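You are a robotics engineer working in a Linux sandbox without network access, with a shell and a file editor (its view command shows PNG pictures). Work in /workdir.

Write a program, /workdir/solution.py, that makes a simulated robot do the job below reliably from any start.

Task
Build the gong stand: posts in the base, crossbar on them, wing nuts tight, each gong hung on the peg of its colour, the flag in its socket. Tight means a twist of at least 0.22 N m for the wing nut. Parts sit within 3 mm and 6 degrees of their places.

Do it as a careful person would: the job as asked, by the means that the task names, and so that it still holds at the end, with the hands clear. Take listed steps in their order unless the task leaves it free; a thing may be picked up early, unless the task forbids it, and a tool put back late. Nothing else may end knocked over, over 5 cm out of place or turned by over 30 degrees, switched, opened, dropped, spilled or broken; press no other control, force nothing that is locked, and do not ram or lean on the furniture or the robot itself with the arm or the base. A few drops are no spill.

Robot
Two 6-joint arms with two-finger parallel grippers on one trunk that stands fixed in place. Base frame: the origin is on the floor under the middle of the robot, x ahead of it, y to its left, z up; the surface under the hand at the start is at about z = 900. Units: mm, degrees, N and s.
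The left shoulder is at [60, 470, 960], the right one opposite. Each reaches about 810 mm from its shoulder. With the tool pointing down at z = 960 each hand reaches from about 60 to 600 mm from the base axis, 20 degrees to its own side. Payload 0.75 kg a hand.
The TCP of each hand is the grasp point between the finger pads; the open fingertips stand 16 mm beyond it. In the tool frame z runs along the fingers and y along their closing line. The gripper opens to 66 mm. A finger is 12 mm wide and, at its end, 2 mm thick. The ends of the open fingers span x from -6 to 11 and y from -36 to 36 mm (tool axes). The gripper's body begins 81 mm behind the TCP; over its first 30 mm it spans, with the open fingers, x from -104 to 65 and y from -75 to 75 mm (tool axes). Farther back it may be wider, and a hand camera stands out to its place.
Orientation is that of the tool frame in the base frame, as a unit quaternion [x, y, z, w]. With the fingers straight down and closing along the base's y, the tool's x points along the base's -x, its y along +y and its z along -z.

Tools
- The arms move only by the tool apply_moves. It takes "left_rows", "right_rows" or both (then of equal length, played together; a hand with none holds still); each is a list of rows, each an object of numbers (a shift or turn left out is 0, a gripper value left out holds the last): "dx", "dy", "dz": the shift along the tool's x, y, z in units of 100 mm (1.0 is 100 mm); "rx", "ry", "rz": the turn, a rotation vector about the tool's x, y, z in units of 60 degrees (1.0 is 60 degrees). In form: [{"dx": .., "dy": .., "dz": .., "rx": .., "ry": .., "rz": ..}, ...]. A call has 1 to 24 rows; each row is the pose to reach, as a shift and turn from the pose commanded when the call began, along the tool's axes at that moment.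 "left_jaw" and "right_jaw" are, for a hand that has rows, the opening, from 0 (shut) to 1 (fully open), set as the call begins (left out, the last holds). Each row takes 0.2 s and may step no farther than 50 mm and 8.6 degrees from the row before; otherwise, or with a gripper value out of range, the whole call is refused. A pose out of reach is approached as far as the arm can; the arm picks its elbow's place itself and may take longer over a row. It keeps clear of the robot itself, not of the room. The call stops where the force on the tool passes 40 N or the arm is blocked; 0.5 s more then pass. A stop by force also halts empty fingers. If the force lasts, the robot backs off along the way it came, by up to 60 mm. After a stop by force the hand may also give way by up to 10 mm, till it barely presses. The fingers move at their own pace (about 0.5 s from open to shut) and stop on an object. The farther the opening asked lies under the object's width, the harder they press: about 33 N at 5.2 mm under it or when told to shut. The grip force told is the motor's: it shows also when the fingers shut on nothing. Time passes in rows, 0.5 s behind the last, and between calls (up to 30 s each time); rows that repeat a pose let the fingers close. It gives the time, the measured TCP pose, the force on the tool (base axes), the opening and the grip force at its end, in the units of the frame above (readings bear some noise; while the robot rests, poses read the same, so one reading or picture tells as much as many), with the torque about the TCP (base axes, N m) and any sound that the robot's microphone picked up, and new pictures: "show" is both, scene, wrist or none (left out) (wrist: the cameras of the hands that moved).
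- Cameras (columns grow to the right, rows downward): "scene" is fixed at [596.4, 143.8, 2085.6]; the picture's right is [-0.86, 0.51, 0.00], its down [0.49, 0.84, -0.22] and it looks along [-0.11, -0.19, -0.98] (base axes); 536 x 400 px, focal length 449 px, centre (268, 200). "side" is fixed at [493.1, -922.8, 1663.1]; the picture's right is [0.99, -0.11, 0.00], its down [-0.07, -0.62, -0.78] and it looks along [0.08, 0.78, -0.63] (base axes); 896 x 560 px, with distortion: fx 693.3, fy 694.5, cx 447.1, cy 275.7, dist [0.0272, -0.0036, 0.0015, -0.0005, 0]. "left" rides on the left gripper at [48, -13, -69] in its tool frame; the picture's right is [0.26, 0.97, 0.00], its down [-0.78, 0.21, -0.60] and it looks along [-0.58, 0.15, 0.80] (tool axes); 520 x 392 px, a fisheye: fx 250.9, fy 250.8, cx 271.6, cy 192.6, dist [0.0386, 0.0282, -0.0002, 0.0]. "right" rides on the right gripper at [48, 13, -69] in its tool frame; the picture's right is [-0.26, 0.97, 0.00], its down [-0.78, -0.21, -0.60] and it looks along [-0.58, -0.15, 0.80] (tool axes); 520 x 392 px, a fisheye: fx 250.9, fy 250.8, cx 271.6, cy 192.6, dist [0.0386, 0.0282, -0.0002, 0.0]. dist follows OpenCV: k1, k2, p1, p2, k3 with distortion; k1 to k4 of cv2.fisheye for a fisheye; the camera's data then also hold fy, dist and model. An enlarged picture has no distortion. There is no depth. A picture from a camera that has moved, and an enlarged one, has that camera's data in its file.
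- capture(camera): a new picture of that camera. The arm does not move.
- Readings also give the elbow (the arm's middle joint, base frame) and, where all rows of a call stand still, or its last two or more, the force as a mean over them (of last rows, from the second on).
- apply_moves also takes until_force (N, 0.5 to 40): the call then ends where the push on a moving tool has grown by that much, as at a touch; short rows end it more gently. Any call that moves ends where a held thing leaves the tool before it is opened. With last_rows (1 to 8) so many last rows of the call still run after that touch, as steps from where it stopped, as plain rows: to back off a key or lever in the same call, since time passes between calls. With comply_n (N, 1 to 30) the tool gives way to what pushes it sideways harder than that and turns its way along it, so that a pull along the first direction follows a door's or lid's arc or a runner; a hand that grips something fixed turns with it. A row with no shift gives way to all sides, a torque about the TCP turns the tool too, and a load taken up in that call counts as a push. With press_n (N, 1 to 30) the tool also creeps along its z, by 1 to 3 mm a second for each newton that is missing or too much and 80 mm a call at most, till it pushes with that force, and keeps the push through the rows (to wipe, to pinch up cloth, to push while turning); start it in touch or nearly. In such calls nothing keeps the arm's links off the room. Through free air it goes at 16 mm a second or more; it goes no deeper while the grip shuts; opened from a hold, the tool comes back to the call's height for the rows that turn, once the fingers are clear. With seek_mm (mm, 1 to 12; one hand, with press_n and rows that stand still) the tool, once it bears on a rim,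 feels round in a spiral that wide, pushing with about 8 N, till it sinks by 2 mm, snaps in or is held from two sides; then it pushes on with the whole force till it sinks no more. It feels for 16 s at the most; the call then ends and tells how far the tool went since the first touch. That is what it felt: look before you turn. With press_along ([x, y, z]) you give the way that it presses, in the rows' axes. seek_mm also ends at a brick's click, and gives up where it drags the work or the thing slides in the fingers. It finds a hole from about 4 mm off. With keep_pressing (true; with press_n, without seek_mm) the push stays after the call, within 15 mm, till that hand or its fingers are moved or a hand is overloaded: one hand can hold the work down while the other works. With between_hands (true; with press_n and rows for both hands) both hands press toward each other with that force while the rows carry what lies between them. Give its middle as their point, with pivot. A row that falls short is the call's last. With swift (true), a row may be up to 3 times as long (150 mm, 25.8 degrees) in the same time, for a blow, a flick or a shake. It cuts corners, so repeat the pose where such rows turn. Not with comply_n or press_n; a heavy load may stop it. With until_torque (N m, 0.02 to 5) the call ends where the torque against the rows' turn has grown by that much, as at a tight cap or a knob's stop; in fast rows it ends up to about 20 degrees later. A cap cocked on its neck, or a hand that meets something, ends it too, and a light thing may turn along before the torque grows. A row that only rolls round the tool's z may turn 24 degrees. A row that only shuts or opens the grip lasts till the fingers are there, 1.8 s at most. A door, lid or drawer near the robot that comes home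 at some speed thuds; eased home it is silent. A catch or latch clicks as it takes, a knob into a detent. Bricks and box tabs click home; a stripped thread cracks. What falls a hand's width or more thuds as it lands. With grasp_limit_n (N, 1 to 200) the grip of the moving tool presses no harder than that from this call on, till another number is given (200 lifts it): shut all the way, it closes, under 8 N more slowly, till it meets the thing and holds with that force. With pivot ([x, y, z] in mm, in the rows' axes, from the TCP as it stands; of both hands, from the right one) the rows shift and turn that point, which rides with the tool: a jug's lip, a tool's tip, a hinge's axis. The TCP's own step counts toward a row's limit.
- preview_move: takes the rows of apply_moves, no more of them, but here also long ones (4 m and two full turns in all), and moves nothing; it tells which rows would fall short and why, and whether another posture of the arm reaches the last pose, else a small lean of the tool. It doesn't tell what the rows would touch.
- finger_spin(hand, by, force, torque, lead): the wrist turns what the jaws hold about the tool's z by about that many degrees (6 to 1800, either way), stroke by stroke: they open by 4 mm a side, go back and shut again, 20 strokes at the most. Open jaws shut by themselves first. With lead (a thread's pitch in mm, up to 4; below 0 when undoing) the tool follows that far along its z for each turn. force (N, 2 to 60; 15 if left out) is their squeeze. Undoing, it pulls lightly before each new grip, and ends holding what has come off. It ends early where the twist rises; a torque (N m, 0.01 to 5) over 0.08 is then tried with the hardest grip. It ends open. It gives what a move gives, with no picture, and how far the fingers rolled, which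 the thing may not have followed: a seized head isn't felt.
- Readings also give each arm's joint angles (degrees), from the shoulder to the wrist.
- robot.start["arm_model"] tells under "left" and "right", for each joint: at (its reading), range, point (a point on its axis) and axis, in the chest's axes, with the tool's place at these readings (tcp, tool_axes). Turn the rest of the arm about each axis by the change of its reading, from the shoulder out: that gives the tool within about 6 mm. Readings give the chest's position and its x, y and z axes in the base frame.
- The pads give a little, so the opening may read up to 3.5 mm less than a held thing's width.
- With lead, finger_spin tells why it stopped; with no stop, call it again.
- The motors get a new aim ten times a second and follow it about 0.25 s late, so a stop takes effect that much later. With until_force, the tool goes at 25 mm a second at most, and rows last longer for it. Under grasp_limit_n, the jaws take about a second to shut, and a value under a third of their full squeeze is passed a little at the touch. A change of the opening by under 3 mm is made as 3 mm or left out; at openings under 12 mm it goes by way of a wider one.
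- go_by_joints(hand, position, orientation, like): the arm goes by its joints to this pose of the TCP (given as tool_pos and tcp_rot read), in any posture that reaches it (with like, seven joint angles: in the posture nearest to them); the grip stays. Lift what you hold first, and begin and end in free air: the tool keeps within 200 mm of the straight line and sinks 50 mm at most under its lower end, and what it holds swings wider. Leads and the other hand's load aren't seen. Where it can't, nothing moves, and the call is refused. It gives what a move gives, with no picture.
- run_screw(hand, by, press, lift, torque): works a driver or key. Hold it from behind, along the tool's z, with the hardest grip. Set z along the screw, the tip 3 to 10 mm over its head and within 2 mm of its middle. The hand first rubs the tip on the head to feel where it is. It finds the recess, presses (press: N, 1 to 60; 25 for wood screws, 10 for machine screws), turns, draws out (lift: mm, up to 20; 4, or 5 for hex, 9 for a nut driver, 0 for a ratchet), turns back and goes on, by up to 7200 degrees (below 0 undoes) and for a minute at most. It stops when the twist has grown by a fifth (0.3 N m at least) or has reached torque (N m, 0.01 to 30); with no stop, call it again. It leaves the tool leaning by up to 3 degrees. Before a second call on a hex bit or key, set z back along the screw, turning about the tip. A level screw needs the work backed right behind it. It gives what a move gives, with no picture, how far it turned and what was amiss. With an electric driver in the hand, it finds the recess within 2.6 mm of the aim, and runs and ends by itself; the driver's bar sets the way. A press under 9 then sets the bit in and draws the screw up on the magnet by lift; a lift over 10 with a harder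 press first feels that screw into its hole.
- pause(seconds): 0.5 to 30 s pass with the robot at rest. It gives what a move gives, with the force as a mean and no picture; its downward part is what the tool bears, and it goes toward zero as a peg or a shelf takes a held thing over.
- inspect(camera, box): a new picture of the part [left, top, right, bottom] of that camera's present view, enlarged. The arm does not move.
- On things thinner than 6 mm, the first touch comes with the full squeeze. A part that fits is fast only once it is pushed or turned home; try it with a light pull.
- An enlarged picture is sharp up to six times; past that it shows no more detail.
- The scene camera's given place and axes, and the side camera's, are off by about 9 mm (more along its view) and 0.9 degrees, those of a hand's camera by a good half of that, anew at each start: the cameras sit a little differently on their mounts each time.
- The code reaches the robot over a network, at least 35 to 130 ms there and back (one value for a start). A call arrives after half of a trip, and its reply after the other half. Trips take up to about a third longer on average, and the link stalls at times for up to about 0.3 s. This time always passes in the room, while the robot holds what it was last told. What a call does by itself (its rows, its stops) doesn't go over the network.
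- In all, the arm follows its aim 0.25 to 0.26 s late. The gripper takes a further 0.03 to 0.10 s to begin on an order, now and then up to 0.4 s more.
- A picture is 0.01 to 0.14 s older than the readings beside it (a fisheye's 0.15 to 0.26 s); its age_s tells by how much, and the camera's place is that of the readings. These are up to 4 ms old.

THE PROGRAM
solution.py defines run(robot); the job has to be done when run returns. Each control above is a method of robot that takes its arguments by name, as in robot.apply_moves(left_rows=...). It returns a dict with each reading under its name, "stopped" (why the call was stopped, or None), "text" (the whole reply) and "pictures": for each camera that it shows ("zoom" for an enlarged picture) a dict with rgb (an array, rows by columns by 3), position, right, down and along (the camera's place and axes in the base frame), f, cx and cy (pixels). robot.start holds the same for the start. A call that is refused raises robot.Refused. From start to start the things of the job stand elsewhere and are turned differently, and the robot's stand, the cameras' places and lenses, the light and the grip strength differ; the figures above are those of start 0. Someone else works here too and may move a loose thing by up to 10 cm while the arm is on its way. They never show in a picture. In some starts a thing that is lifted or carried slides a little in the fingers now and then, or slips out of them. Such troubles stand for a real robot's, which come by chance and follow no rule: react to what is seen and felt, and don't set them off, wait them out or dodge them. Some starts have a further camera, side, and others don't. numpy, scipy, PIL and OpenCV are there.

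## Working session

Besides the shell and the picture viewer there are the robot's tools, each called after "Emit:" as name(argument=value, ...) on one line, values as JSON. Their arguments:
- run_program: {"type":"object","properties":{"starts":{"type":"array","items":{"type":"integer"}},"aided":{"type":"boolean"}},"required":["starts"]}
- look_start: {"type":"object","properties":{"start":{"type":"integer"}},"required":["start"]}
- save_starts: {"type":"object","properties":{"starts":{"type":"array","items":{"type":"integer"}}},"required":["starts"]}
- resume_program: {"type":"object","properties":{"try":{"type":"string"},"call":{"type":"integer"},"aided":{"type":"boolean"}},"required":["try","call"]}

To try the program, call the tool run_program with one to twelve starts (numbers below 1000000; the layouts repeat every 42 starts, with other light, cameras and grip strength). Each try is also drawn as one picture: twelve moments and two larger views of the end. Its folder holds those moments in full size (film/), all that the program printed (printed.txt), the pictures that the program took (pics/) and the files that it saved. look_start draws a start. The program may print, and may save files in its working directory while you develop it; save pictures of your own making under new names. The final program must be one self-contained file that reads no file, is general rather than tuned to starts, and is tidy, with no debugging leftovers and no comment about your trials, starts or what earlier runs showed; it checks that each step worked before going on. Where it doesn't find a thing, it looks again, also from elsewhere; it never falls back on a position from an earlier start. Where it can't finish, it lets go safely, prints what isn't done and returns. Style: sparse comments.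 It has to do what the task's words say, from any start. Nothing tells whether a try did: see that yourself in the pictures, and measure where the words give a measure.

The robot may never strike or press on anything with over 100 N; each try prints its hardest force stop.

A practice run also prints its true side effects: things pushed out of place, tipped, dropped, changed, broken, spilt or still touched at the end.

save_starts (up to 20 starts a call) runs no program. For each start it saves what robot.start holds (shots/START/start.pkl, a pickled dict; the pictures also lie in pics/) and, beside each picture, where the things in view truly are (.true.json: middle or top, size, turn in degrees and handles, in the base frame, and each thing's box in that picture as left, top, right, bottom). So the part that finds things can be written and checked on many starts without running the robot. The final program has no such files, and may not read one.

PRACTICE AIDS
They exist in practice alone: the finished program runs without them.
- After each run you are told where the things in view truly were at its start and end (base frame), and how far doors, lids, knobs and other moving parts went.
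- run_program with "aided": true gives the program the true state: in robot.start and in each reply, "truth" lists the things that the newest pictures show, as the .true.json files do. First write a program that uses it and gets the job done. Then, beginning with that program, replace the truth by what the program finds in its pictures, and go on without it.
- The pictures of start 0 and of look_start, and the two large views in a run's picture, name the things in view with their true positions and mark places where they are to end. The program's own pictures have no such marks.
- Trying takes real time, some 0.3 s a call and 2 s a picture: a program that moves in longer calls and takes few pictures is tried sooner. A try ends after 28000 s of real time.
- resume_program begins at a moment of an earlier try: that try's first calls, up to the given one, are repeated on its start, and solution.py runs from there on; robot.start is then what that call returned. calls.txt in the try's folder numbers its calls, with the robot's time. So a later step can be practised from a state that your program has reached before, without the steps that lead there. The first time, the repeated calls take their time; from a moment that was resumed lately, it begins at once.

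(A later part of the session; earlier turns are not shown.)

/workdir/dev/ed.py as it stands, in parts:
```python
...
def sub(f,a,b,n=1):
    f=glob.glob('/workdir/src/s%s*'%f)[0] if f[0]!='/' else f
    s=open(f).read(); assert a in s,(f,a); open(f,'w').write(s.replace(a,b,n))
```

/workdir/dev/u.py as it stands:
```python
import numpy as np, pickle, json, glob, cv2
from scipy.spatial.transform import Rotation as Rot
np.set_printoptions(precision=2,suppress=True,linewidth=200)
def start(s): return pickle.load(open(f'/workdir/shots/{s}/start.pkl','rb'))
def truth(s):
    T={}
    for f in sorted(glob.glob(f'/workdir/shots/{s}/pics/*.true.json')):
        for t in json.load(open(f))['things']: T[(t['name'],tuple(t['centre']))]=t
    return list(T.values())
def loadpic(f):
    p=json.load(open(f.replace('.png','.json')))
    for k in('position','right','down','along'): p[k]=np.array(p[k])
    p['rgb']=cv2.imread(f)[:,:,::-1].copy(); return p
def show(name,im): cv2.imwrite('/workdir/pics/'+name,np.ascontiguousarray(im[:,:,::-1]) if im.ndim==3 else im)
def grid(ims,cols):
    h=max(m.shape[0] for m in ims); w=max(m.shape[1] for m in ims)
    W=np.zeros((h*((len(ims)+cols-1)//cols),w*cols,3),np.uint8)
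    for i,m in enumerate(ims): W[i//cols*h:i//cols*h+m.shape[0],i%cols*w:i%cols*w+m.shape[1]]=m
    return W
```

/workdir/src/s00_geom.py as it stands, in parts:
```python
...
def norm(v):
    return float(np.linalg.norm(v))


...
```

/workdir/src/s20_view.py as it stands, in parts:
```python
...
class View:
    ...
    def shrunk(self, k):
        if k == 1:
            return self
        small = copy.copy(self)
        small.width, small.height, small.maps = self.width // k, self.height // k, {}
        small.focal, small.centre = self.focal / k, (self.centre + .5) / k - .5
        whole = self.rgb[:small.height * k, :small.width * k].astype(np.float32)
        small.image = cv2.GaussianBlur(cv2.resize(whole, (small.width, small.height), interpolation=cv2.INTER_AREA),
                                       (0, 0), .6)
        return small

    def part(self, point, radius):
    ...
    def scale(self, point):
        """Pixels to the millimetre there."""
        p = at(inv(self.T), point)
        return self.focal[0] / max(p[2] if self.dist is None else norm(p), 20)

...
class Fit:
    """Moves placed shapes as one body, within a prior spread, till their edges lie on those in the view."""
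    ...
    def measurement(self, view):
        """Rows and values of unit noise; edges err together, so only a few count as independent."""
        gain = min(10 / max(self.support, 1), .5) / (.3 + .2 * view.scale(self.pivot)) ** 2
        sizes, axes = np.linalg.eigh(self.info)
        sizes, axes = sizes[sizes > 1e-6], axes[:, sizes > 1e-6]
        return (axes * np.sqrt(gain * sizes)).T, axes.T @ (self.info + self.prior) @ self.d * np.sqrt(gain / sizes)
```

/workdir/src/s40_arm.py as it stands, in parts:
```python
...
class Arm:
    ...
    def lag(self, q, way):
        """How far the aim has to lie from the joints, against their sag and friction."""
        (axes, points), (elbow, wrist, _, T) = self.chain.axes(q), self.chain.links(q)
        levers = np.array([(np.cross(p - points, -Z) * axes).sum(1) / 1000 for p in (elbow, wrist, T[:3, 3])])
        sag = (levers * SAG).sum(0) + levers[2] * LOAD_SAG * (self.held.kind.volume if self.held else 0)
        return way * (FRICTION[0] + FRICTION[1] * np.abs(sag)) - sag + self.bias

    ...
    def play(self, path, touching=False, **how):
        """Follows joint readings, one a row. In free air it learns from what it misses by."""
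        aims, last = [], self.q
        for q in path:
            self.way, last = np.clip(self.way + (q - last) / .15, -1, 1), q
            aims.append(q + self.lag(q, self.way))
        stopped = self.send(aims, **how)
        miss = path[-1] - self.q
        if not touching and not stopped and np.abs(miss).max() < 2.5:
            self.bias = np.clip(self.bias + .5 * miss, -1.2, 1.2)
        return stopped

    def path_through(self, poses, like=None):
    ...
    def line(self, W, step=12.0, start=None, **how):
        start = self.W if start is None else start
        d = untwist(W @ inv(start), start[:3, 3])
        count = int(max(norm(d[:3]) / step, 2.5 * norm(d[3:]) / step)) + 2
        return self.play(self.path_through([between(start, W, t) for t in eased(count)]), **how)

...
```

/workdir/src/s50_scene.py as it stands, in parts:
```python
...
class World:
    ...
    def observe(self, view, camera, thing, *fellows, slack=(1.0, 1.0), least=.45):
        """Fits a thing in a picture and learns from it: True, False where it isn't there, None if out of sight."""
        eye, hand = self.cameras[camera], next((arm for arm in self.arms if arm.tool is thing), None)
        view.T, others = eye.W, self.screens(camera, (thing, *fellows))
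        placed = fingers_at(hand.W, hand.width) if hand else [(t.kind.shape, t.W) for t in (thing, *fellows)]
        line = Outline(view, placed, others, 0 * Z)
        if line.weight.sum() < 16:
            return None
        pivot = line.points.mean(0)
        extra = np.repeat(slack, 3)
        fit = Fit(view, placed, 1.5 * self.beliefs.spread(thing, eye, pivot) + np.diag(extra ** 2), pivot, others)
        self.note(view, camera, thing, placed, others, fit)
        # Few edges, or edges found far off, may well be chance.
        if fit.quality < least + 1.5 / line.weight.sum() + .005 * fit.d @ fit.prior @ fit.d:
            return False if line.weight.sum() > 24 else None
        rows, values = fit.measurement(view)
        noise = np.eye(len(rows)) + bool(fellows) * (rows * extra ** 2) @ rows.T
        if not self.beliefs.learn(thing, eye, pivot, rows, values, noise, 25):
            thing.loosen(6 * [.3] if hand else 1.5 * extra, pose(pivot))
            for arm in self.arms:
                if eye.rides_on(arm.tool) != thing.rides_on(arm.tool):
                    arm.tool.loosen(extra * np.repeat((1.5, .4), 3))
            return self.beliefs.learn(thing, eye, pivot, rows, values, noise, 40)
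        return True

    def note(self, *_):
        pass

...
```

```bash
cd /workdir; cat src/s45_kinds.py src/s75_nuts.py; cat dev/t11.py dev/t12.py
```

```text
# ---------------------------------------------------------------- kinds of things and their grips

Grip = collections.namedtuple("Grip", "T width cost yields skims", defaults=(0.0, 5.0, False))
PLAY = 12


def grips_about(point, closing, ahead, width, leans, cost=0.0, depth=11.0, yields=5.0):
    """Tool poses that pinch a point, from the way ahead leaned about the closing line."""
    grips = []
    for lean, flip in itertools.product(leans, (1, -1)):
        R = frame(rot(closing, lean) @ ahead, flip * closing)
        grips.append(Grip(pose(point - R @ (4.5, 0, depth), R), width, cost, yields))
    return grips


def skimming_grips(point, closing, down, width, beyond, cost):
    """Grips for a thing that lies flat: the fingertips go only so far beyond the point."""
    grips = []
    for lean in range(-45, 46, 15):
        corner = np.abs(rot(Z, lean)[0]) @ (2, 4.9, 0)
        grips += grips_about(point + (beyond - corner) * down, closing, down, width, [lean], cost + abs(lean) / 5, 14)
    return [grip._replace(skims=True) for grip in grips]


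class Kind:
    """Its looks, its room, its grips and the ways it can rest, each as a turn about its x axis."""

    def __init__(self, shape, boxes, grips=(), rests=(0,), paint="odd", rolls=False, tint=0):
        self.shape, self.boxes, self.paint, self.rolls, self.tint = shape, boxes, paint, rolls, tint
        self.points = skin(boxes, 6 if max(half.max() for _, half in boxes) < 80 else 10)
        self.cloud = Cloud(self.points, 0)
        self.centre = (self.points.min(0) + self.points.max(0)) / 2
        self.grips = [g for g in grips if hand_cloud(round(g.width + 6)).gaps(g.T, boxes)[0] > 0
                      and hand_cloud(round(g.width + PLAY)).gaps(backed(g.T, 52), boxes)[0] > 13]
        self.size, self.volume = norm(np.ptp(self.points, axis=0)), sum(8e-6 * half.prod() for _, half in boxes)
        turned = [pose(-R @ self.centre, R) for R in turns(0, np.array(rests))]
        self.rests = [shifted(T, -Z * at(T, self.points)[:, 2].min()) for T in turned]

    def apart(self, points, W):
        """How far points lie outside the thing in a pose."""
        return np.min([box_distance(at(inv(W @ T), points), half) for T, half in self.boxes], 0).max()


def post_kind():
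    grips = []
    for closing in (X, Y):
        for z, cost in ((45, 4), (65, 0), (85, 1), (102, 3)):
            grips += grips_about(z * Z, closing, -Z, 16, range(-135, 136, 15), cost, 9)
        for z, side in itertools.product((65, 90), (1, -1)):
            grips += skimming_grips(z * Z, closing, side * np.cross(Z, closing), 16, 6.5, 10)
    return Kind(post_shape(), [box((-8, 8), (-8, 8), (0, 112)), box((-3, 3), (-3, 3), (112, 138))], grips,
                (90, 0))


def bar_kind():
    boxes, grips = [box((-150, 150), (-9, 9), (0, 14)), box((-8, 8), (-8, 8), (14, 27.5))], []
    for x in PEGS:
        boxes += [box((x - 6.5, x + 6.5), (-20, -9), (.5, 13.5)), box((x - 4, x + 4), (-35, -20), (3, 11))]
    for x in (8, -33.5, 47):
        grips += grips_about(np.array([x, 0, 7.5]), Y, -Z, 18, range(-40, 41, 10), abs(x) / 4, 12.5)
        grips += grips_about(np.array([x, 0, 5.8]), Y, -Z, 18, range(-20, 21, 10), abs(x) / 4 - 8, 12.5)
    for x in (-33.5, 19, 47):
        for ahead in (Y, -Y):
            grips += grips_about(np.array([x, 0, 7]), Z, ahead, 14, range(-45, 46, 15), abs(x) / 8, 10)
    return Kind(bar_shape(), boxes, grips, (0, -90))


def nut_kind():
    boxes = [box((-8.5, 8.5), (-8.5, 8.5), (0, 12)), box((-17.5, 17.5), (-2, 2), (6, 22.5))]
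    grips = [grip for roll, depth in itertools.product((0, -12, 12, -24, 24), (10, 13)) for grip in
             grips_about(18 * Z, rot(Z, roll) @ X, -Z, 35, range(-150, 151, 15), abs(roll) + 4 * (depth - 10), depth)]
    for ahead, roll, skew_ in itertools.product((Y, -Y), (0, -18, 18), (0, -18, 18)):
        R, cost = rot(X, roll) @ rot(Y, skew_), 30 + abs(roll) + abs(skew_)
        grips += grips_about(11.5 * Z, R @ Z, R @ ahead, 23 + abs(skew_) / 3, range(-45, 46, 15), cost, 13.5, 19)
    for roll in (0, -20, 20):
        grips += grips_about(7 * Z, rot(Z, roll) @ Y, -Z, 17, range(-135, 136, 15), 12 + abs(roll), 12)
    return Kind(nut_shape(), boxes, grips, (90, 0, 180), rolls=True)


def gong_kind(colour):
    w = GONG_WIDTH[colour]
    top = w + 33
    boxes = [box((-w / 2, w / 2), (-2, 2), (0, w)), box((-10, 10), (-2, 2), (w, top))]
    across = [*range(-135, -44, 15), *range(45, 136, 15)]
    grips = (grips_about((top - 7) * Z, X, -Z, 20, range(-90, 91, 15), 0)
             + grips_about((w + 8) * Z, X, -Z, 20, across, 1)
             + grips_about((top - 12) * Z, X, -Z, 20, across, 30, 15)
             + grips_about(w / 2 * Z, X, -Z, w, across, 1))
    for down in (Y, -Y):
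        grips += skimming_grips(.6 * w * Z, X, down, w, 1.1, 40) + skimming_grips((w + 9) * Z, X, down, 20, 1.1, 43)
    for z, cost in ((w / 2, 40), (w + 3, 43), (top - 6, 43)):
        grips += grips_about(z * Z, Y, -Z, 4, range(0, 360, 15), cost, 11, 3)
    return Kind(gong_shape(colour), boxes, grips, (90,), tint=COLOURS.index(colour))


def flag_kind():
    boxes = [box((-6, 6), (-6, 6), (0, 44)), box((-2, 2), (-2, 2), (44, 75)), box((2, 20), (-1, 1), (50, 75)),
             box((20, 36), (-1, 1), (56, 68))]
    grips = []
    for turn in range(0, 180, 15):
        grips += grips_about(32 * Z, rot(Z, turn) @ X, -Z, 12, range(-105, 106, 15))
    for turn in (-9, 0, 9, 171, 180, 189):
        grips += skimming_grips(30 * Z, rot(Z, turn) @ X, rot(Z, turn) @ Y, 12, 4, 10)
    return Kind(flag_shape(), boxes, grips, (90, -90), rolls=True)


def base_kind():
    boxes = [box((-150, 150), (-40, 40), (0, 8))] + [box((x - 14, x + 14), (-14, 14), (8, 34)) for x in (-SPAN, SPAN)]
    return Kind(base_shape(), boxes, paint="dark")


def holder_kind(sx, sy, sz):
    return Kind(holder_shape(sx, sy, sz), [box((-sx / 2, sx / 2), (-sy / 2, sy / 2), (0, sz))], paint="wood")


Place = collections.namedtuple("Place", "parent T tips within")


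class Thing(Frame):
    def __init__(self, beliefs, name, kind):
        super().__init__(beliefs, pose(R=rot(Z, -90)), 6 * [0])
        self.name, self.kind, self.found, self.mounted = name, kind, False, False
        self.home = self.place = None

    @property
    def centre(self):
        return at(self.W, self.kind.centre)

    @property
    def boxes(self):
        return placed_boxes(self.kind.boxes, self.W)

    def in_place(self):
        parent, T, tips, within = self.place
        return np.linalg.norm(at(self.W, tips) - at(parent.W @ T, tips), axis=1).max() < within
# ---------------------------------------------------------------- tightening the wing nuts

SEATED = SHOULDER + 14
FORK = 19
TIGHT = .38


def fork_pose(arm, centre, yaw, tilt):
    """The fingertips on both sides of a point, with the tool leaning toward the shoulder."""
    outward = unit((centre - arm.stand[:3, 3]) * (1, 1, 0))
    R = rot(np.cross(outward, Z), tilt) @ frame(-Z, rot(Z, yaw) @ X)
    return pose(centre - R @ (4, 0, 16), R)


def least_tilt(arm, centre):
    tilts = np.arange(0, 46, 3)
    poses = np.array([fork_pose(arm, centre, 0, tilt) @ pose((4, 0, 0)) for tilt in tilts])
    spare = arm.chain.solve(inv(arm.foot.W) @ poses)[1]
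    return float(np.interp(12, spare, tilts))


def draw_near(arm, post):
    """Slides one end of the stand toward the arm, till the hand can stand nearly upright over its nut."""
    world, base = arm.world, arm.world.base
    far = next(other for other in world.posts if other is not post).W[:3, 3]
    stud = at(post.W, (SEATED + 12) * Z)
    boxes = world.fixed_boxes([thing for thing in world.things if thing.rides_on(base)])[1:]
    need = min(base.kind.cloud.gaps(base.W, boxes)[0] - 1, 5)
    options = []
    for turn, slide in itertools.product(range(-20, 21, 2), range(-30, 31, 10)):
        d = np.r_[slide * base.W[:3, 0], 0, 0, turn]
        way = [twist(share * d, far) for share in np.linspace(.2, 1, 5)]
        cost = 10 * max(least_tilt(arm, at(way[-1], stud)) - 11, 0) + 2 * abs(turn) + abs(slide)
        if base.kind.cloud.gaps([move @ base.W for move in way], boxes).min() > need:
            options.append((cost, way))
    way = min(options, key=lambda option: option[0])[1]
    shift = at(way[-1], stud) - stud
    if norm(shift) < 8:
        return
    grips = [grip for grip in post.kind.grips if at(grip.T, (4.5, 0, 9))[2] < 70]
    found = holds(arm, [post.W], shift, grips, world.fixed_boxes([post]), PLAY)
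    if not found:
        raise Trouble("no grip to draw the stand near")
    reach_for(min(found, key=lambda h: h.cost + at(h.grip.T, (4.5, 0, 9))[2] / 3), post)
    start = arm.W
    arm.play(arm.path_through([between(start, way[-1] @ start, t) for t in eased(12)]), touching=True)
    arm.set_jaw(arm.width + PLAY)
    moved = untwist(arm.W @ inv(start), stud)
    base.T = twist(moved * (1, 1, 0, 0, 0, 1), stud) @ base.T
    base.loosen((3, 3, 0, 0, 0, 3), pose(stud))
    arm.line(backed(arm.W, 45))
    world.jostle()
    if not world.sight(base, ("scene", arm.name)):
        raise Lost(base)
    world.look("scene", [world.bar])
    world.look(arm.name, [base, post])


def turn_fork(arm, fork, span):
    """One stroke; gives how far it went, and whether it ended because the nut bears."""
    start, back = arm.W, 0.0
    for _ in range(8):
        path = arm.path_through([fork(a) for a in np.linspace(back, span, int((span - back) / 7) + 3)[1:]])
        stopped = arm.play(path, touching=True, until_torque=.15)
        back = (yaw_of(start[:3, 1]) - yaw_of(arm.W[:3, 1]) + 5) % 360 - 5 if stopped else span
        if stopped:
            back += 4
            arm.line(fork(back), touching=True)
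        if arm.wrench[5] > .14 or back > span - 5 or norm(arm.wrench[:3]) > 14:
            break
    return back, arm.wrench[5] > .14


def pull_tight(arm, centre):
    """Pinches the boss as well and turns on about the stud in small steps; gives the turn and the twist that it met."""
    start, turn = shifted(arm.W, -2 * Z), 0
    arm.line(start, touching=True)
    arm.set_jaw(0)
    while arm.wrench[5] < TIGHT and turn < 48 and arm.q[5] < arm.chain.high[5] - 7 and arm.width < FORK + 3:
        turn += 3
        arm.line(twist(np.r_[0, 0, 0, 0, 0, -turn], centre) @ start, touching=True)
    return turn, arm.wrench[5]


def tighten(world, nut, post):
    """Runs a nut down by its wings, the fingers standing beside its boss like a fork, till the twist is reached."""
    arm = min(world.arms, key=lambda arm: norm(post.centre - arm.stand[:3, 3]))
    for _ in range(2):
        if least_tilt(arm, at(post.W, (SEATED + 12) * Z)) > 14:
            draw_near(arm, post)

    def fork(back, up=0.0):
        centre = at(nut.W, 7 * Z) + up * Z
        return fork_pose(arm, centre, yaw - back, least_tilt(arm, centre + 5 * Z))

    def first_posture(up):
        centre, wings = at(nut.W, 7 * Z) + up * Z, yaw_of(nut.W[:3, 0])
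        options = [(q, a) for a in (wings + 80, wings + 260)
                   for q in arm.solve(fork_pose(arm, centre, a, least_tilt(arm, centre + 5 * Z)))[0]
                   if abs(q[3]) < 90 and q[5] > arm.chain.low[5] + 6]
        return min(options, key=lambda option: option[0][5])

    def see():
        near = at(nut.W, box_points((-25, 25), (-25, 25), (-40, 25)))
        if False in world.look(arm.name, [post, world.bar], near, 3):
            world.base.loosen((2, 2, 0, 0, 0, 3), nut.W)
            if not world.sight(world.base, ("scene",)):
                raise Lost(world.base)
            world.look(arm.name, [post, world.bar], near, 3)
        if not world.sight(nut, (arm.name,)):
            raise Lost(nut)

    arm.set_jaw(50)
    q, yaw = first_posture(35)
    go(arm, q)
    see()
    for _ in range(20):
        q, yaw = first_posture(6)
        arm.play(joint_path(arm.q, q, 4 + int(np.abs(q - arm.q).max() / 22)), swift=True)
        see()
        arm.line(fork(0))
        arm.settle(fork(0), 1.2, tries=4)
        arm.set_jaw(FORK)
        back, bears = turn_fork(arm, fork, arm.chain.high[5] - 12 - arm.q[5])
        more, torque = pull_tight(arm, nut.W[:3, 3]) if bears else (0, 0)
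        turn = max(back + more + (yaw_of(nut.W[:3, 0]) + 45 - yaw + 90) % 180 - 90, 0)
        arm.line(shifted(arm.W, 2 * Z), touching=True, jaw=42)
        nut.T = nut.T @ pose((0, 0, -turn / 360), rot(Z, -turn))
        nut.loosen((.3, .3, .2, .7, .7, 12))
        world.jostle()
        arm.line(fork(back + more - 10, 35 if torque > TIGHT else 6), jaw=50)
        if torque > TIGHT:
            see()
            if at(inv(world.bar.W), nut.W[:3, 3])[2] > SEATED - SHOULDER + 2.5:
                raise Trouble("a wing nut binds before it is down")
            world.tight.append(nut)
            return
    raise Trouble("a wing nut doesn't come tight")
exec(open('/workdir/dev/tl.py').read())
import re
def cases():
    out=[]
    for d in sorted(glob.glob('/workdir/runs/03[1-9]_start*')):
        L=open(d+'/log.txt').read().split('\n'); tag=None
        for i,l in enumerate(L):
            if 'CHECKPOINT' in l: tag=l.split()[3]
            m=re.match(r'\[(\d+) .*spots scene (.*?) \[(.*?)\]',l)
            if m:
                nxt=next((x for x in L[i+1:] if ' refind ' in x or 'TROUBLE' in x or 'spots scene' in x),'')
                true=np.array(re.search(r'None \[(.*?)\]',nxt).group(1).split(),float) if ' refind ' in nxt else None
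                if '27' in d and int(m.group(1))==316: true=np.array([360,-420,908.])
                out.append((d.split('/')[-1],tag,int(m.group(1)),m.group(2),np.array(m.group(3).split(),float),true))
    return out
def setup(run,tag,n,name,last):
    w=ck(run,tag); same=[t for t in w.things if t.name==name and not t.mounted] or [t for t in w.things if t.name==name]
    k=int(tag); g=same[0]
    if name=='wing nut': g=max(same,key=lambda t:t.centre[1])
    if name=='wing nut' and '27' in run and n>300: w.nuts[0].found=w.nuts[1].found=False
    g.found=False
    return w,g,survey_of(w,run,n)
if __name__=='__main__':
  ims=[]
  for run,tag,n,name,last,true in cases():
    if len(sys.argv)>1 and not any(a in name for a in sys.argv[1:]): continue
    if true is None and 'flag' not in name: continue
    w,g,s=setup(run,tag,n,name,last); t0=time.time()
    sp=s.spots(g,last); rank=[k for k,x in enumerate(sp) if true is not None and norm((x-true)[:2])<max(25,g.kind.size/4)]
    print(run,n,name,true,'rank',rank[:1],'of',len(sp),'%.0fs'%(time.time()-t0),[x.round().astype(int).tolist() for x in sp[:3]] if rank[:1]!=[0] else '')
    if rank[:1]!=[0] and len(ims)<5: ims.append((255*s.likeness(g,s.screens,0,3)**2*tinted(100*s.ratio,g.kind.tint)).astype(np.uint8)[150:1110,100:440,None].repeat(3,2))
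  if ims: show('m.png',grid(ims,5))
exec(open('/workdir/dev/t11.py').read().split("if __name__")[0])
ims=[]
for run,tag,n,name,last,true in cases():
    if not any(a in name for a in sys.argv[1:]): continue
    if true is None: continue
    w,g,s=setup(run,tag,n,name,last); t0=time.time()
    sp=s.spots(g,last); kind=g.kind
    resting = [R @ T[:3, :3] for T in kind.rests for R in turns(2, np.arange(0, 360, 6))]
    turned = np.r_[resting, Rotation.from_quat(RNG.normal(size=(1500, 4))).as_matrix()]
    out=[]
    for x in sp[:10]:
        c=Clue(s.view,kind,x,s.screens); sc=c.scores(turned,2)[:,8:-8,8:-8].max()/48/175/np.sqrt(outlines(kind)[1].mean())
        out.append('%s%.2f'%('*' if norm((x-true)[:2])<25 else '',sc))
    print(run,n,name,*out,'%.0fs'%(time.time()-t0))
    if n in(396,316,388,275): ims.append((255*s.likeness(g,s.screens,0,3)**2*tinted(100*s.ratio,g.kind.tint)).astype(np.uint8)[150:1110,100:440,None].repeat(3,2))
if ims: show('m.png',grid(ims,5))
```

```bash
cd /workdir/dev; cp -r ../src /workdir/src_bak_031; cat ed.py; cat > /tmp/e1.py <<'EOF'
from ed import sub
sub('40','''        if not touching and not stopped and np.abs(miss).max() < 2.5:
            self.bias = np.clip(self.bias + .5 * miss, -1.2, 1.2)
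        return stopped
''','''        if not touching and not stopped:
            if np.abs(miss).max() < 2.5:
                self.bias = np.clip(self.bias + .5 * miss, -1.2, 1.2)
            elif norm(self.wrench[:3]) < 7:
                self.aim = self.q + self.lag(self.q, self.way)
        return stopped
''')
sub('20','''        if k == 1:
            return self
''','''        if k <= 1:
            return self
''')
sub('20','''        whole = self.rgb[:small.height * k, :small.width * k].astype(np.float32)
        small.image = cv2.GaussianBlur(cv2.resize(whole, (small.width, small.height), interpolation=cv2.INTER_AREA),
                                       (0, 0), .6)
        return small
''','''        whole = self.rgb[:small.height * k, :small.width * k].astype(np.float32)
        small.rgb = cv2.resize(whole, (small.width, small.height), interpolation=cv2.INTER_AREA)
        small.image = cv2.GaussianBlur(small.rgb, (0, 0), .6)
        return small
''')
sub('50','''        if line.weight.sum() < 16:
            return None
        pivot = line.points.mean(0)
        extra = np.repeat(slack, 3)
        fit = Fit(view, placed, 1.5 * self.beliefs.spread(thing, eye, pivot) + np.diag(extra ** 2), pivot, others)
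        self.note(view, camera, thing, placed, others, fit)
        # Few edges, or edges found far off, may well be chance.
        if fit.quality < least + 1.5 / line.weight.sum() + .005 * fit.d @ fit.prior @ fit.d:
            return False if line.weight.sum() > 24 else None
        rows, values = fit.measurement(view)
''','''        shown, extra = line.weight.sum(), np.repeat(slack, 3)
        if shown < 16:
            return None
        pivot = line.points.mean(0)
        spread = 1.5 * self.beliefs.spread(thing, eye, pivot) + np.diag(extra ** 2)
        # Gleams and threads drown the outline in a very close picture; few edges, or edges far off, may be chance.
        for view in dict.fromkeys((view, view.shrunk(int(view.scale(pivot) / 2.25)))):
            fit = Fit(view, placed, spread, pivot, others)
            self.note(view, camera, thing, placed, others, fit)
            if shown > 12 + 3 * slack[0] and fit.quality > least + 1.5 / shown + .005 * fit.d @ fit.prior @ fit.d:
                break
        else:
            return False if shown > 24 else None
        rows, values = fit.measurement(view)
''')
EOF
PYTHONPATH=. python3 /tmp/e1.py; cat h.py; cat t13.py
```

```text
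import glob
def sub(f,a,b,n=1):
    f=glob.glob('/workdir/src/s%s*'%f)[0] if f[0]!='/' else f
    s=open(f).read(); assert a in s,(f,a); open(f,'w').write(s.replace(a,b,n))
# ---- dev harness
import resource, pickle, io, time, sys, glob, traceback
np.set_printoptions(precision=2,suppress=True,linewidth=200)
T0=time.time(); LOGF=[]
def log(*a):
    LOGF.append('[%d %.0f/%.0f] '%(NCALL[0],SIMT[0],time.time()-T0)+' '.join(str(np.round(x,2)) if isinstance(x,(np.ndarray,float)) else str(x) for x in a))
    open('log.txt','a').write(LOGF[-1]+'\n')
NCALL=[0]; SIMT=[0]; TRUTH={}
class Counting:
    def __init__(s,r): s.r=r; s.start=r.start; s.Refused=r.Refused
    def __getattr__(s,n):
        def f(**k):
            r=getattr(s.r,n)(**k); NCALL[0]+=1
            if r.get('stopped'): log('STOP',n,r['stopped'])
            if 'sound' in r or 'ound' in r.get('text',''): log('SOUND',r.get('sound'),[l for l in r['text'].split('\n') if 'ound' in l])
            if 't' in r: SIMT[0]=r['t']
            if r.get('truth'): TRUTH['last']=r['truth']
            return r
        return f
NPIC=[0]
def _note(self,view,camera,thing,placed,others,fit):
    NPIC[0]+=1; name=getattr(thing,'name','fingers').replace(' ','_')
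    im=view.rgb[:,:,::-1].copy()
    for d,col in((np.zeros(6),(0,0,255)),(fit.d,(0,255,0))):
        for p in fit.outline(view,d).uv[::1 if col[1] else 2]: cv2.circle(im,tuple(int(x*16) for x in p),10,col,-1,cv2.LINE_AA,4)
    ids={id(t.kind.shape):i for i,t in enumerate(self.things)}; ids.update({id(FINGERS[1]):'f1',id(FINGERS[-1]):'f-1',id(HAND_SHAPE):'h',id(FOREARM_SHAPE):'a',id(OWN_HAND_SHAPE):'o'})
    pickle.dump(dict(call=NCALL[0],camera=camera,name=name,T=view.T,focal=view.focal,centre=view.centre,dist=view.dist,placed=[(ids[id(a)],b) for a,b in placed],others=[(ids[id(a)],b) for a,b in others],cov=fit.root@fit.root.T,pivot=fit.pivot,d=fit.d,q=fit.quality,sup=fit.support,sum=int(view.rgb.sum())),open('fits.pkl','ab'))
    cv2.putText(im,'%.2f'%fit.quality,(4,30),0,.5,(0,255,255),1)
    cv2.imwrite('f%04d_%s_%s.jpg'%(NCALL[0],camera,name),im,[1,75])
    log('  fit',camera,name,'q %.2f sup %d'%(fit.quality,fit.support),fit.d.round(1),'sd',np.sqrt(np.diag(fit.root@fit.root.T)).round(1))
World.note=_note
class _P(pickle.Pickler):
    def persistent_id(s,o):
        if isinstance(o,Counting): return ('robot',)
        if isinstance(o,Kind): return ('kind',s.kinds[id(o)])
        if isinstance(o,type) and globals().get(o.__name__) is o and o.__module__==World.__module__: return ('cls',o.__name__)
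    def reducer_override(s,o):
        if type(o).__module__==World.__module__ and not isinstance(o,(type,tuple)) and hasattr(o,'__dict__') and not callable(o):
            return object.__new__,(type(o),),o.__dict__
        if isinstance(o,(Grip,Hold,Place,Step)): return type(o),tuple(o)
        return NotImplemented
def checkpoint(w,tag,extra=None):
    f=open('ck_%s.pkl'%tag,'wb'); p=_P(f); p.kinds={id(t.kind):i for i,t in enumerate(w.things)}
    for v in w.whole.values(): v.maps={}
    p.dump((w,NCALL[0],extra)); f.close(); log('CHECKPOINT',tag,'call',NCALL[0],'rss',resource.getrusage(0).ru_maxrss//1000)
def restore(robot,path):
    class Rb: start=pickle.load(open('/workdir/shots/0/start.pkl','rb'))
    kinds=[t.kind for t in World(Rb).things]
    class U(pickle.Unpickler):
        def persistent_load(s,i): return robot if i[0]=='robot' else kinds[i[1]] if i[0]=='kind' else globals()[i[1]]
    w,NCALL[0],extra=U(open(path,'rb')).load(); return w,extra
GONG_SLOT=dict(white=(0,-38),yellow=(58,38),orange=(-58,38),red=(-58,-38),green=(0,38),blue=(58,-38))
def from_truth(w,T):
    g=lambda n:[t for t in T if t['name']==n]
    def put(th,t,z=900,sg=(2,2,.1,.05,.05,1.5)):
        R=rot(Z,t['yaw']); c=np.array(t['centre'])-R@th.kind.centre; c[2]=z
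        th.put(pose(c,R),sg); th.found=True
    b=dict(g('gong stand base')[0]); b['yaw']=b['yaw']%180-180; put(w.base,b); put(w.bar,g('crossbar')[0])
    ps=g('square post'); fl=g('wind flag')[0]; ps.sort(key=lambda t:-norm(np.subtract(t['centre'],fl['centre'])))
    put(w.post_holder,ps[1])
    t=g('white gong')[0]; put(w.gong_holder,dict(yaw=t['yaw'],centre=t['centre']+rot(Z,t['yaw'])@(0,38,0)))
    for p,x in zip(w.posts,(-50,0)): p.put(w.post_holder.W@pose((x,0,5)),(.5,.5,.2,.7,.7,1.5),w.post_holder); p.found=True
    w.flag.put(w.post_holder.W@pose((50,0,4.7)),(.4,.4,.3,2,2,4),w.post_holder); w.flag.found=True
    for c,th in w.gongs.items(): th.put(w.gong_holder.W@pose((*GONG_SLOT[c],5)),(.5,.3,.2,1,.3,.7),w.gong_holder); th.found=True
    for n,t in zip(w.nuts,g('wing nut')):
        W=pose((*t['centre'][:2],908.5),rot(Z,t['yaw'])@rot(X,90))@pose((0,0,-11.5)); n.put(W,(2,.1,2,1,3,6)); n.found=True
    w.front=w.bar.centre[0]-30
def guarded(f):
    def run(robot):
        try: f(Counting(robot))
        except Exception: log(traceback.format_exc()); print(traceback.format_exc()[-900:])
        print('calls',NCALL[0],'real %.0f'%(time.time()-T0))
    return run
def snap(w,tag,points,cam='side',margin=30):
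    p=w.robot.start['pictures'].get(cam) if 'pictures' in w.robot.start else None
    v=w.whole[cam]; uv=v.pixels(np.reshape(points,(-1,3))); c=uv.mean(0); h=np.ptp(uv,axis=0).max()/2+margin*v.scale(np.reshape(points,(-1,3))[0])
    b=np.clip([c[0]-h*1.6,c[1]-h,c[0]+h*1.6,c[1]+h],0,[v.width,v.height]*2)
    r=w.robot.inspect(camera=cam,box=b.tolist()); cv2.imwrite('s%04d_%s.jpg'%(NCALL[0],tag),r['pictures']['zoom']['rgb'][:,:,::-1])
def tr(name):
    return [(t['centre'],t['yaw']) for t in TRUTH.get('last',[]) if name in t['name']]
_send=Arm.send
def _send2(self,aims,jaw=None,**how):
    r=_send(self,aims,jaw,**how)
    open('moves.txt','a').write(' '.join(map(str,[NCALL[0],self.side,*self.aim.round(3),*self.q.round(3),*self.wrench,*self.way.round(2),*self.bias.round(3),self.width]))+'\n')
    return r
Arm.send=_send2

def _report(self,t):
    tb=traceback.extract_tb(t.__traceback__); log('TROUBLE',type(t).__name__,t,'<'.join(f.name for f in tb[:0:-1] if f.name!='g'), '' if isinstance(t,Trouble) else 'BUG '+''.join(traceback.format_tb(t.__traceback__)[-3:]))
World.report=_report
def _wrap(name,owner=None):
    f=getattr(owner,name) if owner else globals()[name]
    def g(*a,**k):
        t=time.time(); r=f(*a,**k)
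        if name=='plan': log('plan %.1fs'%(time.time()-t),a[1].name,*[(h.arm.name,round(float(h.cost),1),h.grip.T[:3,2].round(1),h.grip.T[:3,3].round()) for h in r or ()])
        elif owner is Seat: log('seat',name,a[1:] if name=='hover' else '',a[0].misses().ravel().round(1),a[0].arm.wrench[:3],'doubt %.1f'%max(a[0].doubts(),key=COST)[0])
        elif name=='pull_tight': log(name,*r,a[0].width,a[0].wrench)
        elif name=='close_on': log('closed',a[0].name,a[1].name,a[0].width,a[2].width)
        else: log(name,'%.1fs'%(time.time()-t),*[getattr(x,'name','') for x in a],r,*[x.centre.round() for x in a if isinstance(x,Thing)])
        return r
    setattr(owner,name,g) if owner else globals().__setitem__(name,g)
for _n in ('plan','close_on','pass_to','put_down','shed','pull_tight','refind','draw_near','locate','calibrate','second_look','is_at','look_over'): _wrap(_n)
_rake=rake
def rake(w,t):
    log('RAKE',t.name,t.centre.round()); _rake(w,t)
for _n in ('hover','touched','release','watch','probe'): _wrap(_n,Seat)

_tv=top_view
def top_view(w,c):
    v=_tv(w,c); cv2.imwrite('top%04d.jpg'%NCALL[0],v.rgb[:,:,::-1]); pickle.dump(dict(rgb=v.rgb,f=v.focal[0],position=v.T[:3,3],cx=v.centre[0]+.5,cy=v.centre[1]+.5,right=X,down=-Y,along=-Z),open('top%04d.pkl'%NCALL[0],'wb')); return v

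_attempt=attempt; STAGES=[]; NATT=[0]; CKTAG=['']
def attempt(w,step,trouble):
    k=[s for st in STAGES for s in st].index(step) if STAGES else -1
    if trouble is None and w.robot: checkpoint(w,CKTAG[0]+str(k),ORDER)
    log('STEP',k,step.name); return _attempt(w,step,trouble)
_stages=stages_of; ORDER=[]
def stages_of(w):
    st=_stages(w)
    if not ORDER: ORDER[:]=[w.things.index(s.thing) for s in st[2]]
    elif ORDER!=[w.things.index(s.thing) for s in st[2]]:
        n=[w.things[i] for i in ORDER]; P=functools.partial
        st[2]=[s._replace(thing=a,do=P(start_nut,w,a,p)) for s,a,p in zip(st[2],n,w.posts)]; st[3]=[s._replace(thing=a,do=P(tighten,w,a,p)) for s,a,p in zip(st[3],n,w.posts)]
    STAGES[:]=st
    log(*[(th.name,th.centre[:2].round().tolist()) for th in w.things],w.pegs); return st
DROPPED=collections.Counter(); DROPS={}; DR=np.random.default_rng(); _send3=Arm.send; DROPAT=[None]
def _send4(self,aims,jaw=None,**how):
    key=self.held and self.held.name.split()[-1]
    if key and DROPS.get(key,0)>DROPPED[id(self.held)] and jaw is None and not self.world.other(self).held and len(aims)>4 and DR.random()<(.55 if len(aims)>11 else .22):
        DROPPED[id(self.held)]+=1; n=DR.integers(1,len(aims)); _send3(self,aims[:n],**how); log('FORCED DROP',self.held.name,self.held.centre.round())
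        held,self.held=self.held,None; _send3(self,[self.aim]*3,self.width+5); _send3(self,[self.aim]*3,0); self.held=held; aims=[self.aim]
    return _send3(self,aims,jaw,**how)
Arm.send=_send4
_find=Survey.find
def _find2(s,thing,last=None):
    t=time.time(); r=_find(s,thing,last); log('find',s.camera,thing.name,r,thing.centre.round(),thing.W[2,:3].round(1),'%.0fs'%(time.time()-t)); return r
Survey.find=_find2
def summary(): print('troubles',list(collections.Counter(l.split('TROUBLE ')[1][:44] for l in LOGF if 'TROUBLE' in l).items())[:6],'sim',SIMT[0])

_bp=best_pose; WORLD=[None]
def best_pose(clues,table):
    t=time.time(); q,W=_bp(clues,table); ims=[]
    for c in clues:
        v=c.whole; k=300/max(v.width,v.height); im=cv2.resize(v.rgb,None,fx=k,fy=k,interpolation=cv2.INTER_CUBIC)[:,:,::-1].copy()
        for p in Outline(v,[(c.kind.shape,W)],c.screens,c.spot).uv: cv2.circle(im,tuple(int(x*16) for x in (p+.5)*k),10,(0,255,0),-1,cv2.LINE_AA,4)
        ims.append(cv2.copyMakeBorder(im[:300,:300],0,300-min(len(im),300),0,300-min(im.shape[1],300),0))
    im=np.hstack(ims); cv2.putText(im,'%.2f'%q,(4,20),0,.6,(0,255,255),2); cv2.imwrite('h%04d.jpg'%NCALL[0],im)
    if WORLD[0]:
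        w=WORLD[0]; ids={id(t.kind.shape):i for i,t in enumerate(w.things)}; ids.update({id(FINGERS[1]):'f1',id(FINGERS[-1]):'f-1',id(HAND_SHAPE):'h',id(FOREARM_SHAPE):'a',id(OWN_HAND_SHAPE):'o'})
        pickle.dump([dict(rgb=c.whole.rgb.copy(),T=c.whole.T,focal=c.whole.focal,centre=c.whole.centre,spot=c.spot,kind=ids[id(c.kind.shape)],screens=[(ids[id(a)],b) for a,b in c.screens],q=q,W=W) for c in clues],open('h%04d.pkl'%NCALL[0],'wb'))
    log('HUNT %.2f %.0fs'%(q,time.time()-t),clues[0].spot.round(),at(W,clues[0].kind.centre).round(),W[2,:3].round(1)); return q,W
_spots=Survey.spots
def _spots2(s,thing,last):
    r=_spots(s,thing,last); WORLD[0]=s.world; log('spots',s.camera,thing.name,last.round(),[x.round().tolist() for x in r[:4]]); return r
Survey.spots=_spots2
# replays saved fits at several resolutions; with decoys (model displaced by 25 mm) for the chance level
exec(open('/workdir/dev/rp.py').read().split("def prepared")[0])
class Rb: start=start(0)
W0=World(Rb); SH={i:t.kind.shape for i,t in enumerate(W0.things)}; SH.update({'f1':FINGERS[1],'f-1':FINGERS[-1],'h':HAND_SHAPE,'a':FOREARM_SHAPE,'o':OWN_HAND_SHAPE})
def fits(run):
    R=Replay(run); pics=dict(R.pics); f=open(R.d+'/fits.pkl','rb')
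    while 1:
        try: r=pickle.load(f)
        except EOFError: return
        if r['call'] in pics: yield r,lambda r=r:View(R.pic(pics[r['call']]),r['T'])
if __name__=='__main__':
  rows=[]; rng=np.random.default_rng(1)
  for run in sys.argv[1:]:
    seen=set()
    for r,get in fits(run):
        key=(r['call'],r['name'])
        if key in seen or r['dist'] is not None or r['name']=='fingers': continue
        seen.add(key)
        sc=r['focal'][0]/at(inv(r['T']),r['pivot'])[2]
        if sc<4.5 or rng.random()>(1 if r['q']<.55 else .2): continue
        v=get()
        if int(v.rgb.sum())!=r['sum']: continue
        placed=[(SH[a],b) for a,b in r['placed']]; others=[(SH[a],b) for a,b in r['others']]
        k=int(sc/2.25); f=Fit(v.shrunk(k),placed,r['cov'],r['pivot'],others)
        sh=v.T[:3,:3]@(14*rot(Z,rng.uniform(0,360))@X); dec=[(s,twist(np.r_[sh,25*v.T[:3,2]],r['pivot'])@T) for s,T in placed]
        d1,d2=(Fit(u,dec,r['cov'],r['pivot']+sh,others) for u in (v,v.shrunk(k)))
        rows.append((r['name'],r['q'],f.quality,d1.quality,d2.quality,norm((f.d-r['d'])[:3])))
        if r['q']<.5: print(run,r['call'],r['camera'],r['name'],'sc %.1f q %.2f/%d -> %.2f/%d  decoy %.2f %.2f  dd %.1f'%(sc,r['q'],r['sup'],f.quality,f.support,d1.quality,d2.quality,rows[-1][-1]))
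  for n in sorted({r[0].split('_')[-1] for r in rows}):
    a=np.array([r[1:] for r in rows if r[0].endswith(n)]); print(n,len(a),'q',np.percentile(a[:,0],(10,50)),np.percentile(a[:,1],(10,50)),'decoy',np.percentile(a[:,2],(50,95)),np.percentile(a[:,3],(50,95)),'dd',np.percentile(a[:,4],(50,90)))
```

```bash
cd /workdir/dev; cat tl.py off.py; grep -n "TINTS\|^WOOD\|^COLOURS" ../src/*.py | head; sed -n 1,200p ../src/s70_join.py
```

```text
exec(open('/workdir/dev/off.py').read())
from u import show,grid
def overlay(clues,W):
    ims=[]
    for c in clues:
        v=c.whole; im=v.rgb.copy(); k=1
        m=v.pixels(c.spot).round().astype(int); h=int(75*v.scale(c.spot)); im=cv2.getRectSubPix(im,(2*h,2*h),tuple(map(float,m))); k=300/(2*h); im=cv2.resize(im,(300,300),interpolation=cv2.INTER_CUBIC)
        for p in Outline(v,[(c.kind.shape,W)],c.screens,c.spot).uv: cv2.circle(im,tuple(int(x*16) for x in (p-m+h)*k),12,(0,255,0),-1,cv2.LINE_AA,4)
        ims.append(im)
    return ims
def crop(p,spot,h=95):
    v=View(p); m=v.pixels(spot).round().astype(int); p=dict(p); p['rgb']=cv2.getRectSubPix(p['rgb'],(2*h+1,2*h+1),tuple(map(float,m))); p['cx']+=h-m[0]; p['cy']+=h-m[1]; return View(p)
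def survey_of(w,run,n):
    global top_view
    p=pickle.load(open('/workdir/runs/%s/top%04d.pkl'%(run,n),'rb'))
    for a in w.arms: a.joints.read=np.array([25.0*a.side,-14,96,0,95,0]); a.joints.nudge(0)
    top_view=lambda *a:View(p); return Survey(w)
import sys; sys.path.insert(0,'/workdir/dev'); exec(open('/workdir/dev/lib.py').read())
import os; os.makedirs('/tmp/off',exist_ok=True); os.chdir('/tmp/off')
exec(open('/workdir/dev/h.py').read())
def ck(run,tag): return restore(None,glob.glob('/workdir/runs/%s*/ck_%s.pkl'%(run,tag))[0])[0]
def log(*a): print(*[np.round(x,2) if isinstance(x,(np.ndarray,float)) else x for x in a])
../src/s15_parts.py:3:COLOURS = ("white", "yellow", "orange", "red", "green", "blue")
../src/s15_parts.py:4:TINTS = np.array([(.95, .95, 1), (.9, .75, .2), (.95, .45, .15), (.75, .18, .2), (.25, .6, .35), (.2, .35, .8)])
../src/s15_parts.py:5:WOOD = (.75, .55, .35)
../src/s55_survey.py:49:    gaps = [np.linalg.norm(hues - hue, axis=2) for hue in unit([*TINTS, WOOD])]
../src/s55_survey.py:224:        hues = unit(TINTS)
# ---------------------------------------------------------------- putting a held thing into its seat

def headroom(thing):
    return 15 + thing.kind.size / 15


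class Seat:
    """The place of a held thing. It goes in against the way out, and at the entry each tip meets its target's rim."""

    def __init__(self, hold, goal, out, entry, tips, parent, sinks=0.0, within=4.0):
        self.arm, self.thing, self.world = hold.arm, hold.arm.held, hold.arm.world
        self.goal, self.way, self.entry = goal, goal()[:3, :3].T @ out, entry
        self.targets, self.tips = list(tips), np.array(list(tips.values()), float)
        self.eyes, self.posture, self.tried = [], hold.q, []
        self.thing.place = Place(parent, inv(parent.W) @ shifted(goal(), -sinks * Z), self.tips, within)

    @property
    def out(self):
        return self.goal()[:3, :3] @ self.way

    @property
    def mouths(self):
        return at(self.goal(), self.tips) + self.entry * self.out

    def tool(self, height, aside=0.0):
        return shifted(self.goal(), height * self.out + aside) @ inv(self.thing.W) @ self.arm.W

    def misses(self):
        return at(self.thing.W, self.tips) - at(self.goal(), self.tips)

    def height(self):
        return (self.misses() @ self.out).max()

    def doubts(self):
        return [self.world.beliefs.doubt(self.thing, target, mouth, self.out)
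                for target, mouth in zip(self.targets, self.mouths)]

    def watch(self):
        """Brings the other hand's camera to a side from which it adds the most."""
        arm, helper = self.arm, self.world.other(self.arm)
        mouth = min(self.mouths, key=lambda p: norm(p - helper.stand[:3, 3]))
        blind = max(self.doubts(), key=COST)[1] if self.tried else unit(arm.camera.W[:3, 3] - mouth)
        later = [self.tool(self.entry), self.tool(0), backed(self.tool(0), 50)]
        keep_off = [b for W in later for b in arm.boxes(arm.nearest(W, arm.q), arm.width + PLAY)]
        keep_off += placed_boxes(self.thing.kind.boxes, self.goal())

        def cost_of(ways, _):
            stale = sum(np.maximum(ways @ way - .9, 0) for way in self.tried)
            return 8 * (ways @ blind) ** 2 + 12 * (ways @ self.out - .3) ** 2 + 40 * stale

        self.eyes = [arm.name] + ["scene"] * (len(self.tips) > 1)
        try:
            go(helper, vantage(helper, mouth + box_points(*3 * [(-12, 0, 12)]), (150, 340), cost_of, keep_off))
            self.eyes.append(helper.name)
            self.tried.append(unit(helper.camera.W[:3, 3] - mouth))
        except NoWay:
            park(helper)
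            self.eyes = [arm.name, "scene"]

    def look(self, size=24):
        world = self.world
        for target, mouth, tip in zip(self.targets, self.mouths, self.tips):
            points = np.r_[mouth + box_points(*3 * [(-size, size)]), [at(self.thing.W, tip)]]
            things = [world.bar] * (world.bar.mounted and target in world.posts) + [target, self.thing]
            seen = [world.look(eye, things, points, 3)[-2:] for eye in self.eyes]
            for thing, verdicts in zip((target, self.thing), zip(*seen)):
                if False in verdicts and True not in verdicts and not world.sight(thing, self.eyes):
                    raise Slipped(self.arm) if thing is self.arm.held else Lost(thing)

    def hover(self, height, within=.5, aside=0.0):
        low = self.entry + 2 - (self.misses() @ self.out).min()
        if height > self.entry and low > 4:
            self.arm.line(shifted(self.arm.W, (low + 2) * self.out), 6, touching=True)
        W = self.tool(height, aside)
        self.arm.line(W, 8)
        self.arm.settle(W, within, at(inv(self.arm.W) @ self.thing.W, self.tips.mean(0)), self.out)

    def feel_round(self, height, radius):
        side = frame(self.out, (1, 1, 1))[:, 0]
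        ring = [self.tool(height, radius * rot(self.out, a) @ side) for a in range(0, 361, 45)]
        self.arm.play(self.arm.path_through(ring + 2 * [self.tool(height)]), touching=True)

    def touched(self):
        self.world.jostle()
        self.thing.loosen((.3, .05, .3, .5, 1, .5), self.arm.W @ pose((4.5, 0, 10)))
        self.look()

    def enter(self, depth=9):
        """Lines up at the rim by sight and goes in; where it bears on the rim, it feels round."""
        arm = self.arm
        go(arm, arm.nearest(self.tool(self.entry + headroom(self.thing)), self.posture))
        check_held(arm)
        self.watch()
        self.look()
        self.hover(self.entry + 6, 1.5)
        self.look()
        for attempt in range(6):
            if attempt == 3 or attempt < 2 and max(self.doubts(), key=COST)[0] > 1.1:
                self.hover(self.entry + 6, 1.5)
                self.watch()
                self.look()
            self.hover(self.entry + 2.5)
            arm.line(self.tool(self.entry - depth), 5, touching=True)
            if attempt:
                self.feel_round(self.entry - depth, 1 + attempt * .7)
            self.touched()
            if self.height() < self.entry - 3.5:
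                return
        self.hover(self.entry + headroom(self.thing), 3)
        raise Trouble("the %s doesn't go in" % self.thing.name)

    def push_home(self):
        for attempt in range(3):
            for height in (0, -3, -7, -12):
                if self.height() > .6 or not height:
                    self.arm.line(self.tool(height), 6, touching=True)
            if attempt:
                self.feel_round(-8, 2 * attempt)
            self.touched()
            if self.height() < 2:
                self.arm.line(self.tool(self.height()), touching=True)
                return
        self.arm.line(self.tool(self.entry + 15), 6, touching=True)
        raise Trouble("the %s sticks" % self.thing.name)

    def probe(self):
        """Makes sure by feel that the seat bears the thing."""
        self.arm.line(self.tool(-7), 5, touching=True)
        if self.height() < -3.5:
            self.arm.line(self.tool(self.entry + 20), 6, touching=True)
            self.world.base.loosen((5, 5, 0, 0, 0, 1))
            self.arm.tool.loosen((3, 3, 3, .5, .5, .5))
            raise Lost(self.targets[0])
        self.arm.line(self.tool(self.height()), touching=True)

    def release(self, sigmas):
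        """Lets go, and checks that the thing stays in its place."""
        thing = self.thing
        let_go(self.arm)
        thing.attach(thing.place.parent)
        self.world.jostle()
        thing.loosen(sigmas, thing.W @ pose(self.tips.mean(0)))
        self.look(45)
        thing.mounted = thing.in_place()
        if not thing.mounted:
            raise Trouble("the %s didn't stay in its place" % thing.name)


def fetch(world, thing, target, places, out, entry, tip=(0, 0, 0), suits=lambda W: 0, **how):
    """Takes a thing to one of its places on the target; gives the seat."""
    goals = [target.W @ place for place in places]
    hold = bring(world, thing, goals, (entry + headroom(thing)) * out, 35 * (out if thing.parent is target else Z), suits)
    place = next(place for place, goal in zip(places, goals) if goal is hold.W)
    return Seat(hold, lambda: target.W @ place, out, entry, {target: tip}, target, **how)


def turned(point, step):
    return [pose(point, rot(Z, a)) for a in range(0, 360, step)]


def set_post(world, post, x):
    seat = fetch(world, post, world.base, turned((x, 0, 8), 90), Z, 26)
    seat.enter()
    seat.push_home()
    seat.release((.5, .5, 1, 1, 1, 1))


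def lay_bar(world):
    def goal():
        a, b = (at(post.W, SHOULDER * Z) for post in world.posts)
        across = np.cross(Z, b - a)
        return pose((a + b) / 2, frame(np.cross(b - a, across), across))

    hold = bring(world, world.bar, [goal()], (26 + headroom(world.bar)) * Z, 30 * Z)
    seat = Seat(hold, goal, Z, 26, {post: (x, 0, 0) for post, x in zip(world.posts, (-SPAN, SPAN))}, world.base)
    seat.enter()
    seat.push_home()
    seat.release((.5, .5, 1, 1, 1, 1))


def start_nut(world, nut, post):
    seat = fetch(world, nut, post, turned(132 * Z, 15), Z, 6, sinks=3, within=5.5)
    seat.enter(8)
    seat.probe()
    seat.release((.3, .3, 1, 1, 1, 3))


def hang_gong(world, colour):
    bar, gong, hole = world.bar, world.gongs[colour], GONG_WIDTH[colour] + 16
    seat = fetch(world, gong, bar, turned((world.pegs[colour], -25, 7 - hole), 180), -bar.W[:3, 1], 12, hole * Z, sinks=3.2)
    seat.enter(12)
    seat.hover(0, .7, -3.2 * Z)
    seat.release((.5, 1, .5, 3, 3, 5))


def set_flag(world):
    bar = world.bar
    seat = fetch(world, world.flag, bar, turned(14 * Z, 30), Z, 13.5,
                 suits=lambda W: 60 * (angle(W[:3, 0], bar.W[:3, 0]) > 10))
    seat.enter()
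```

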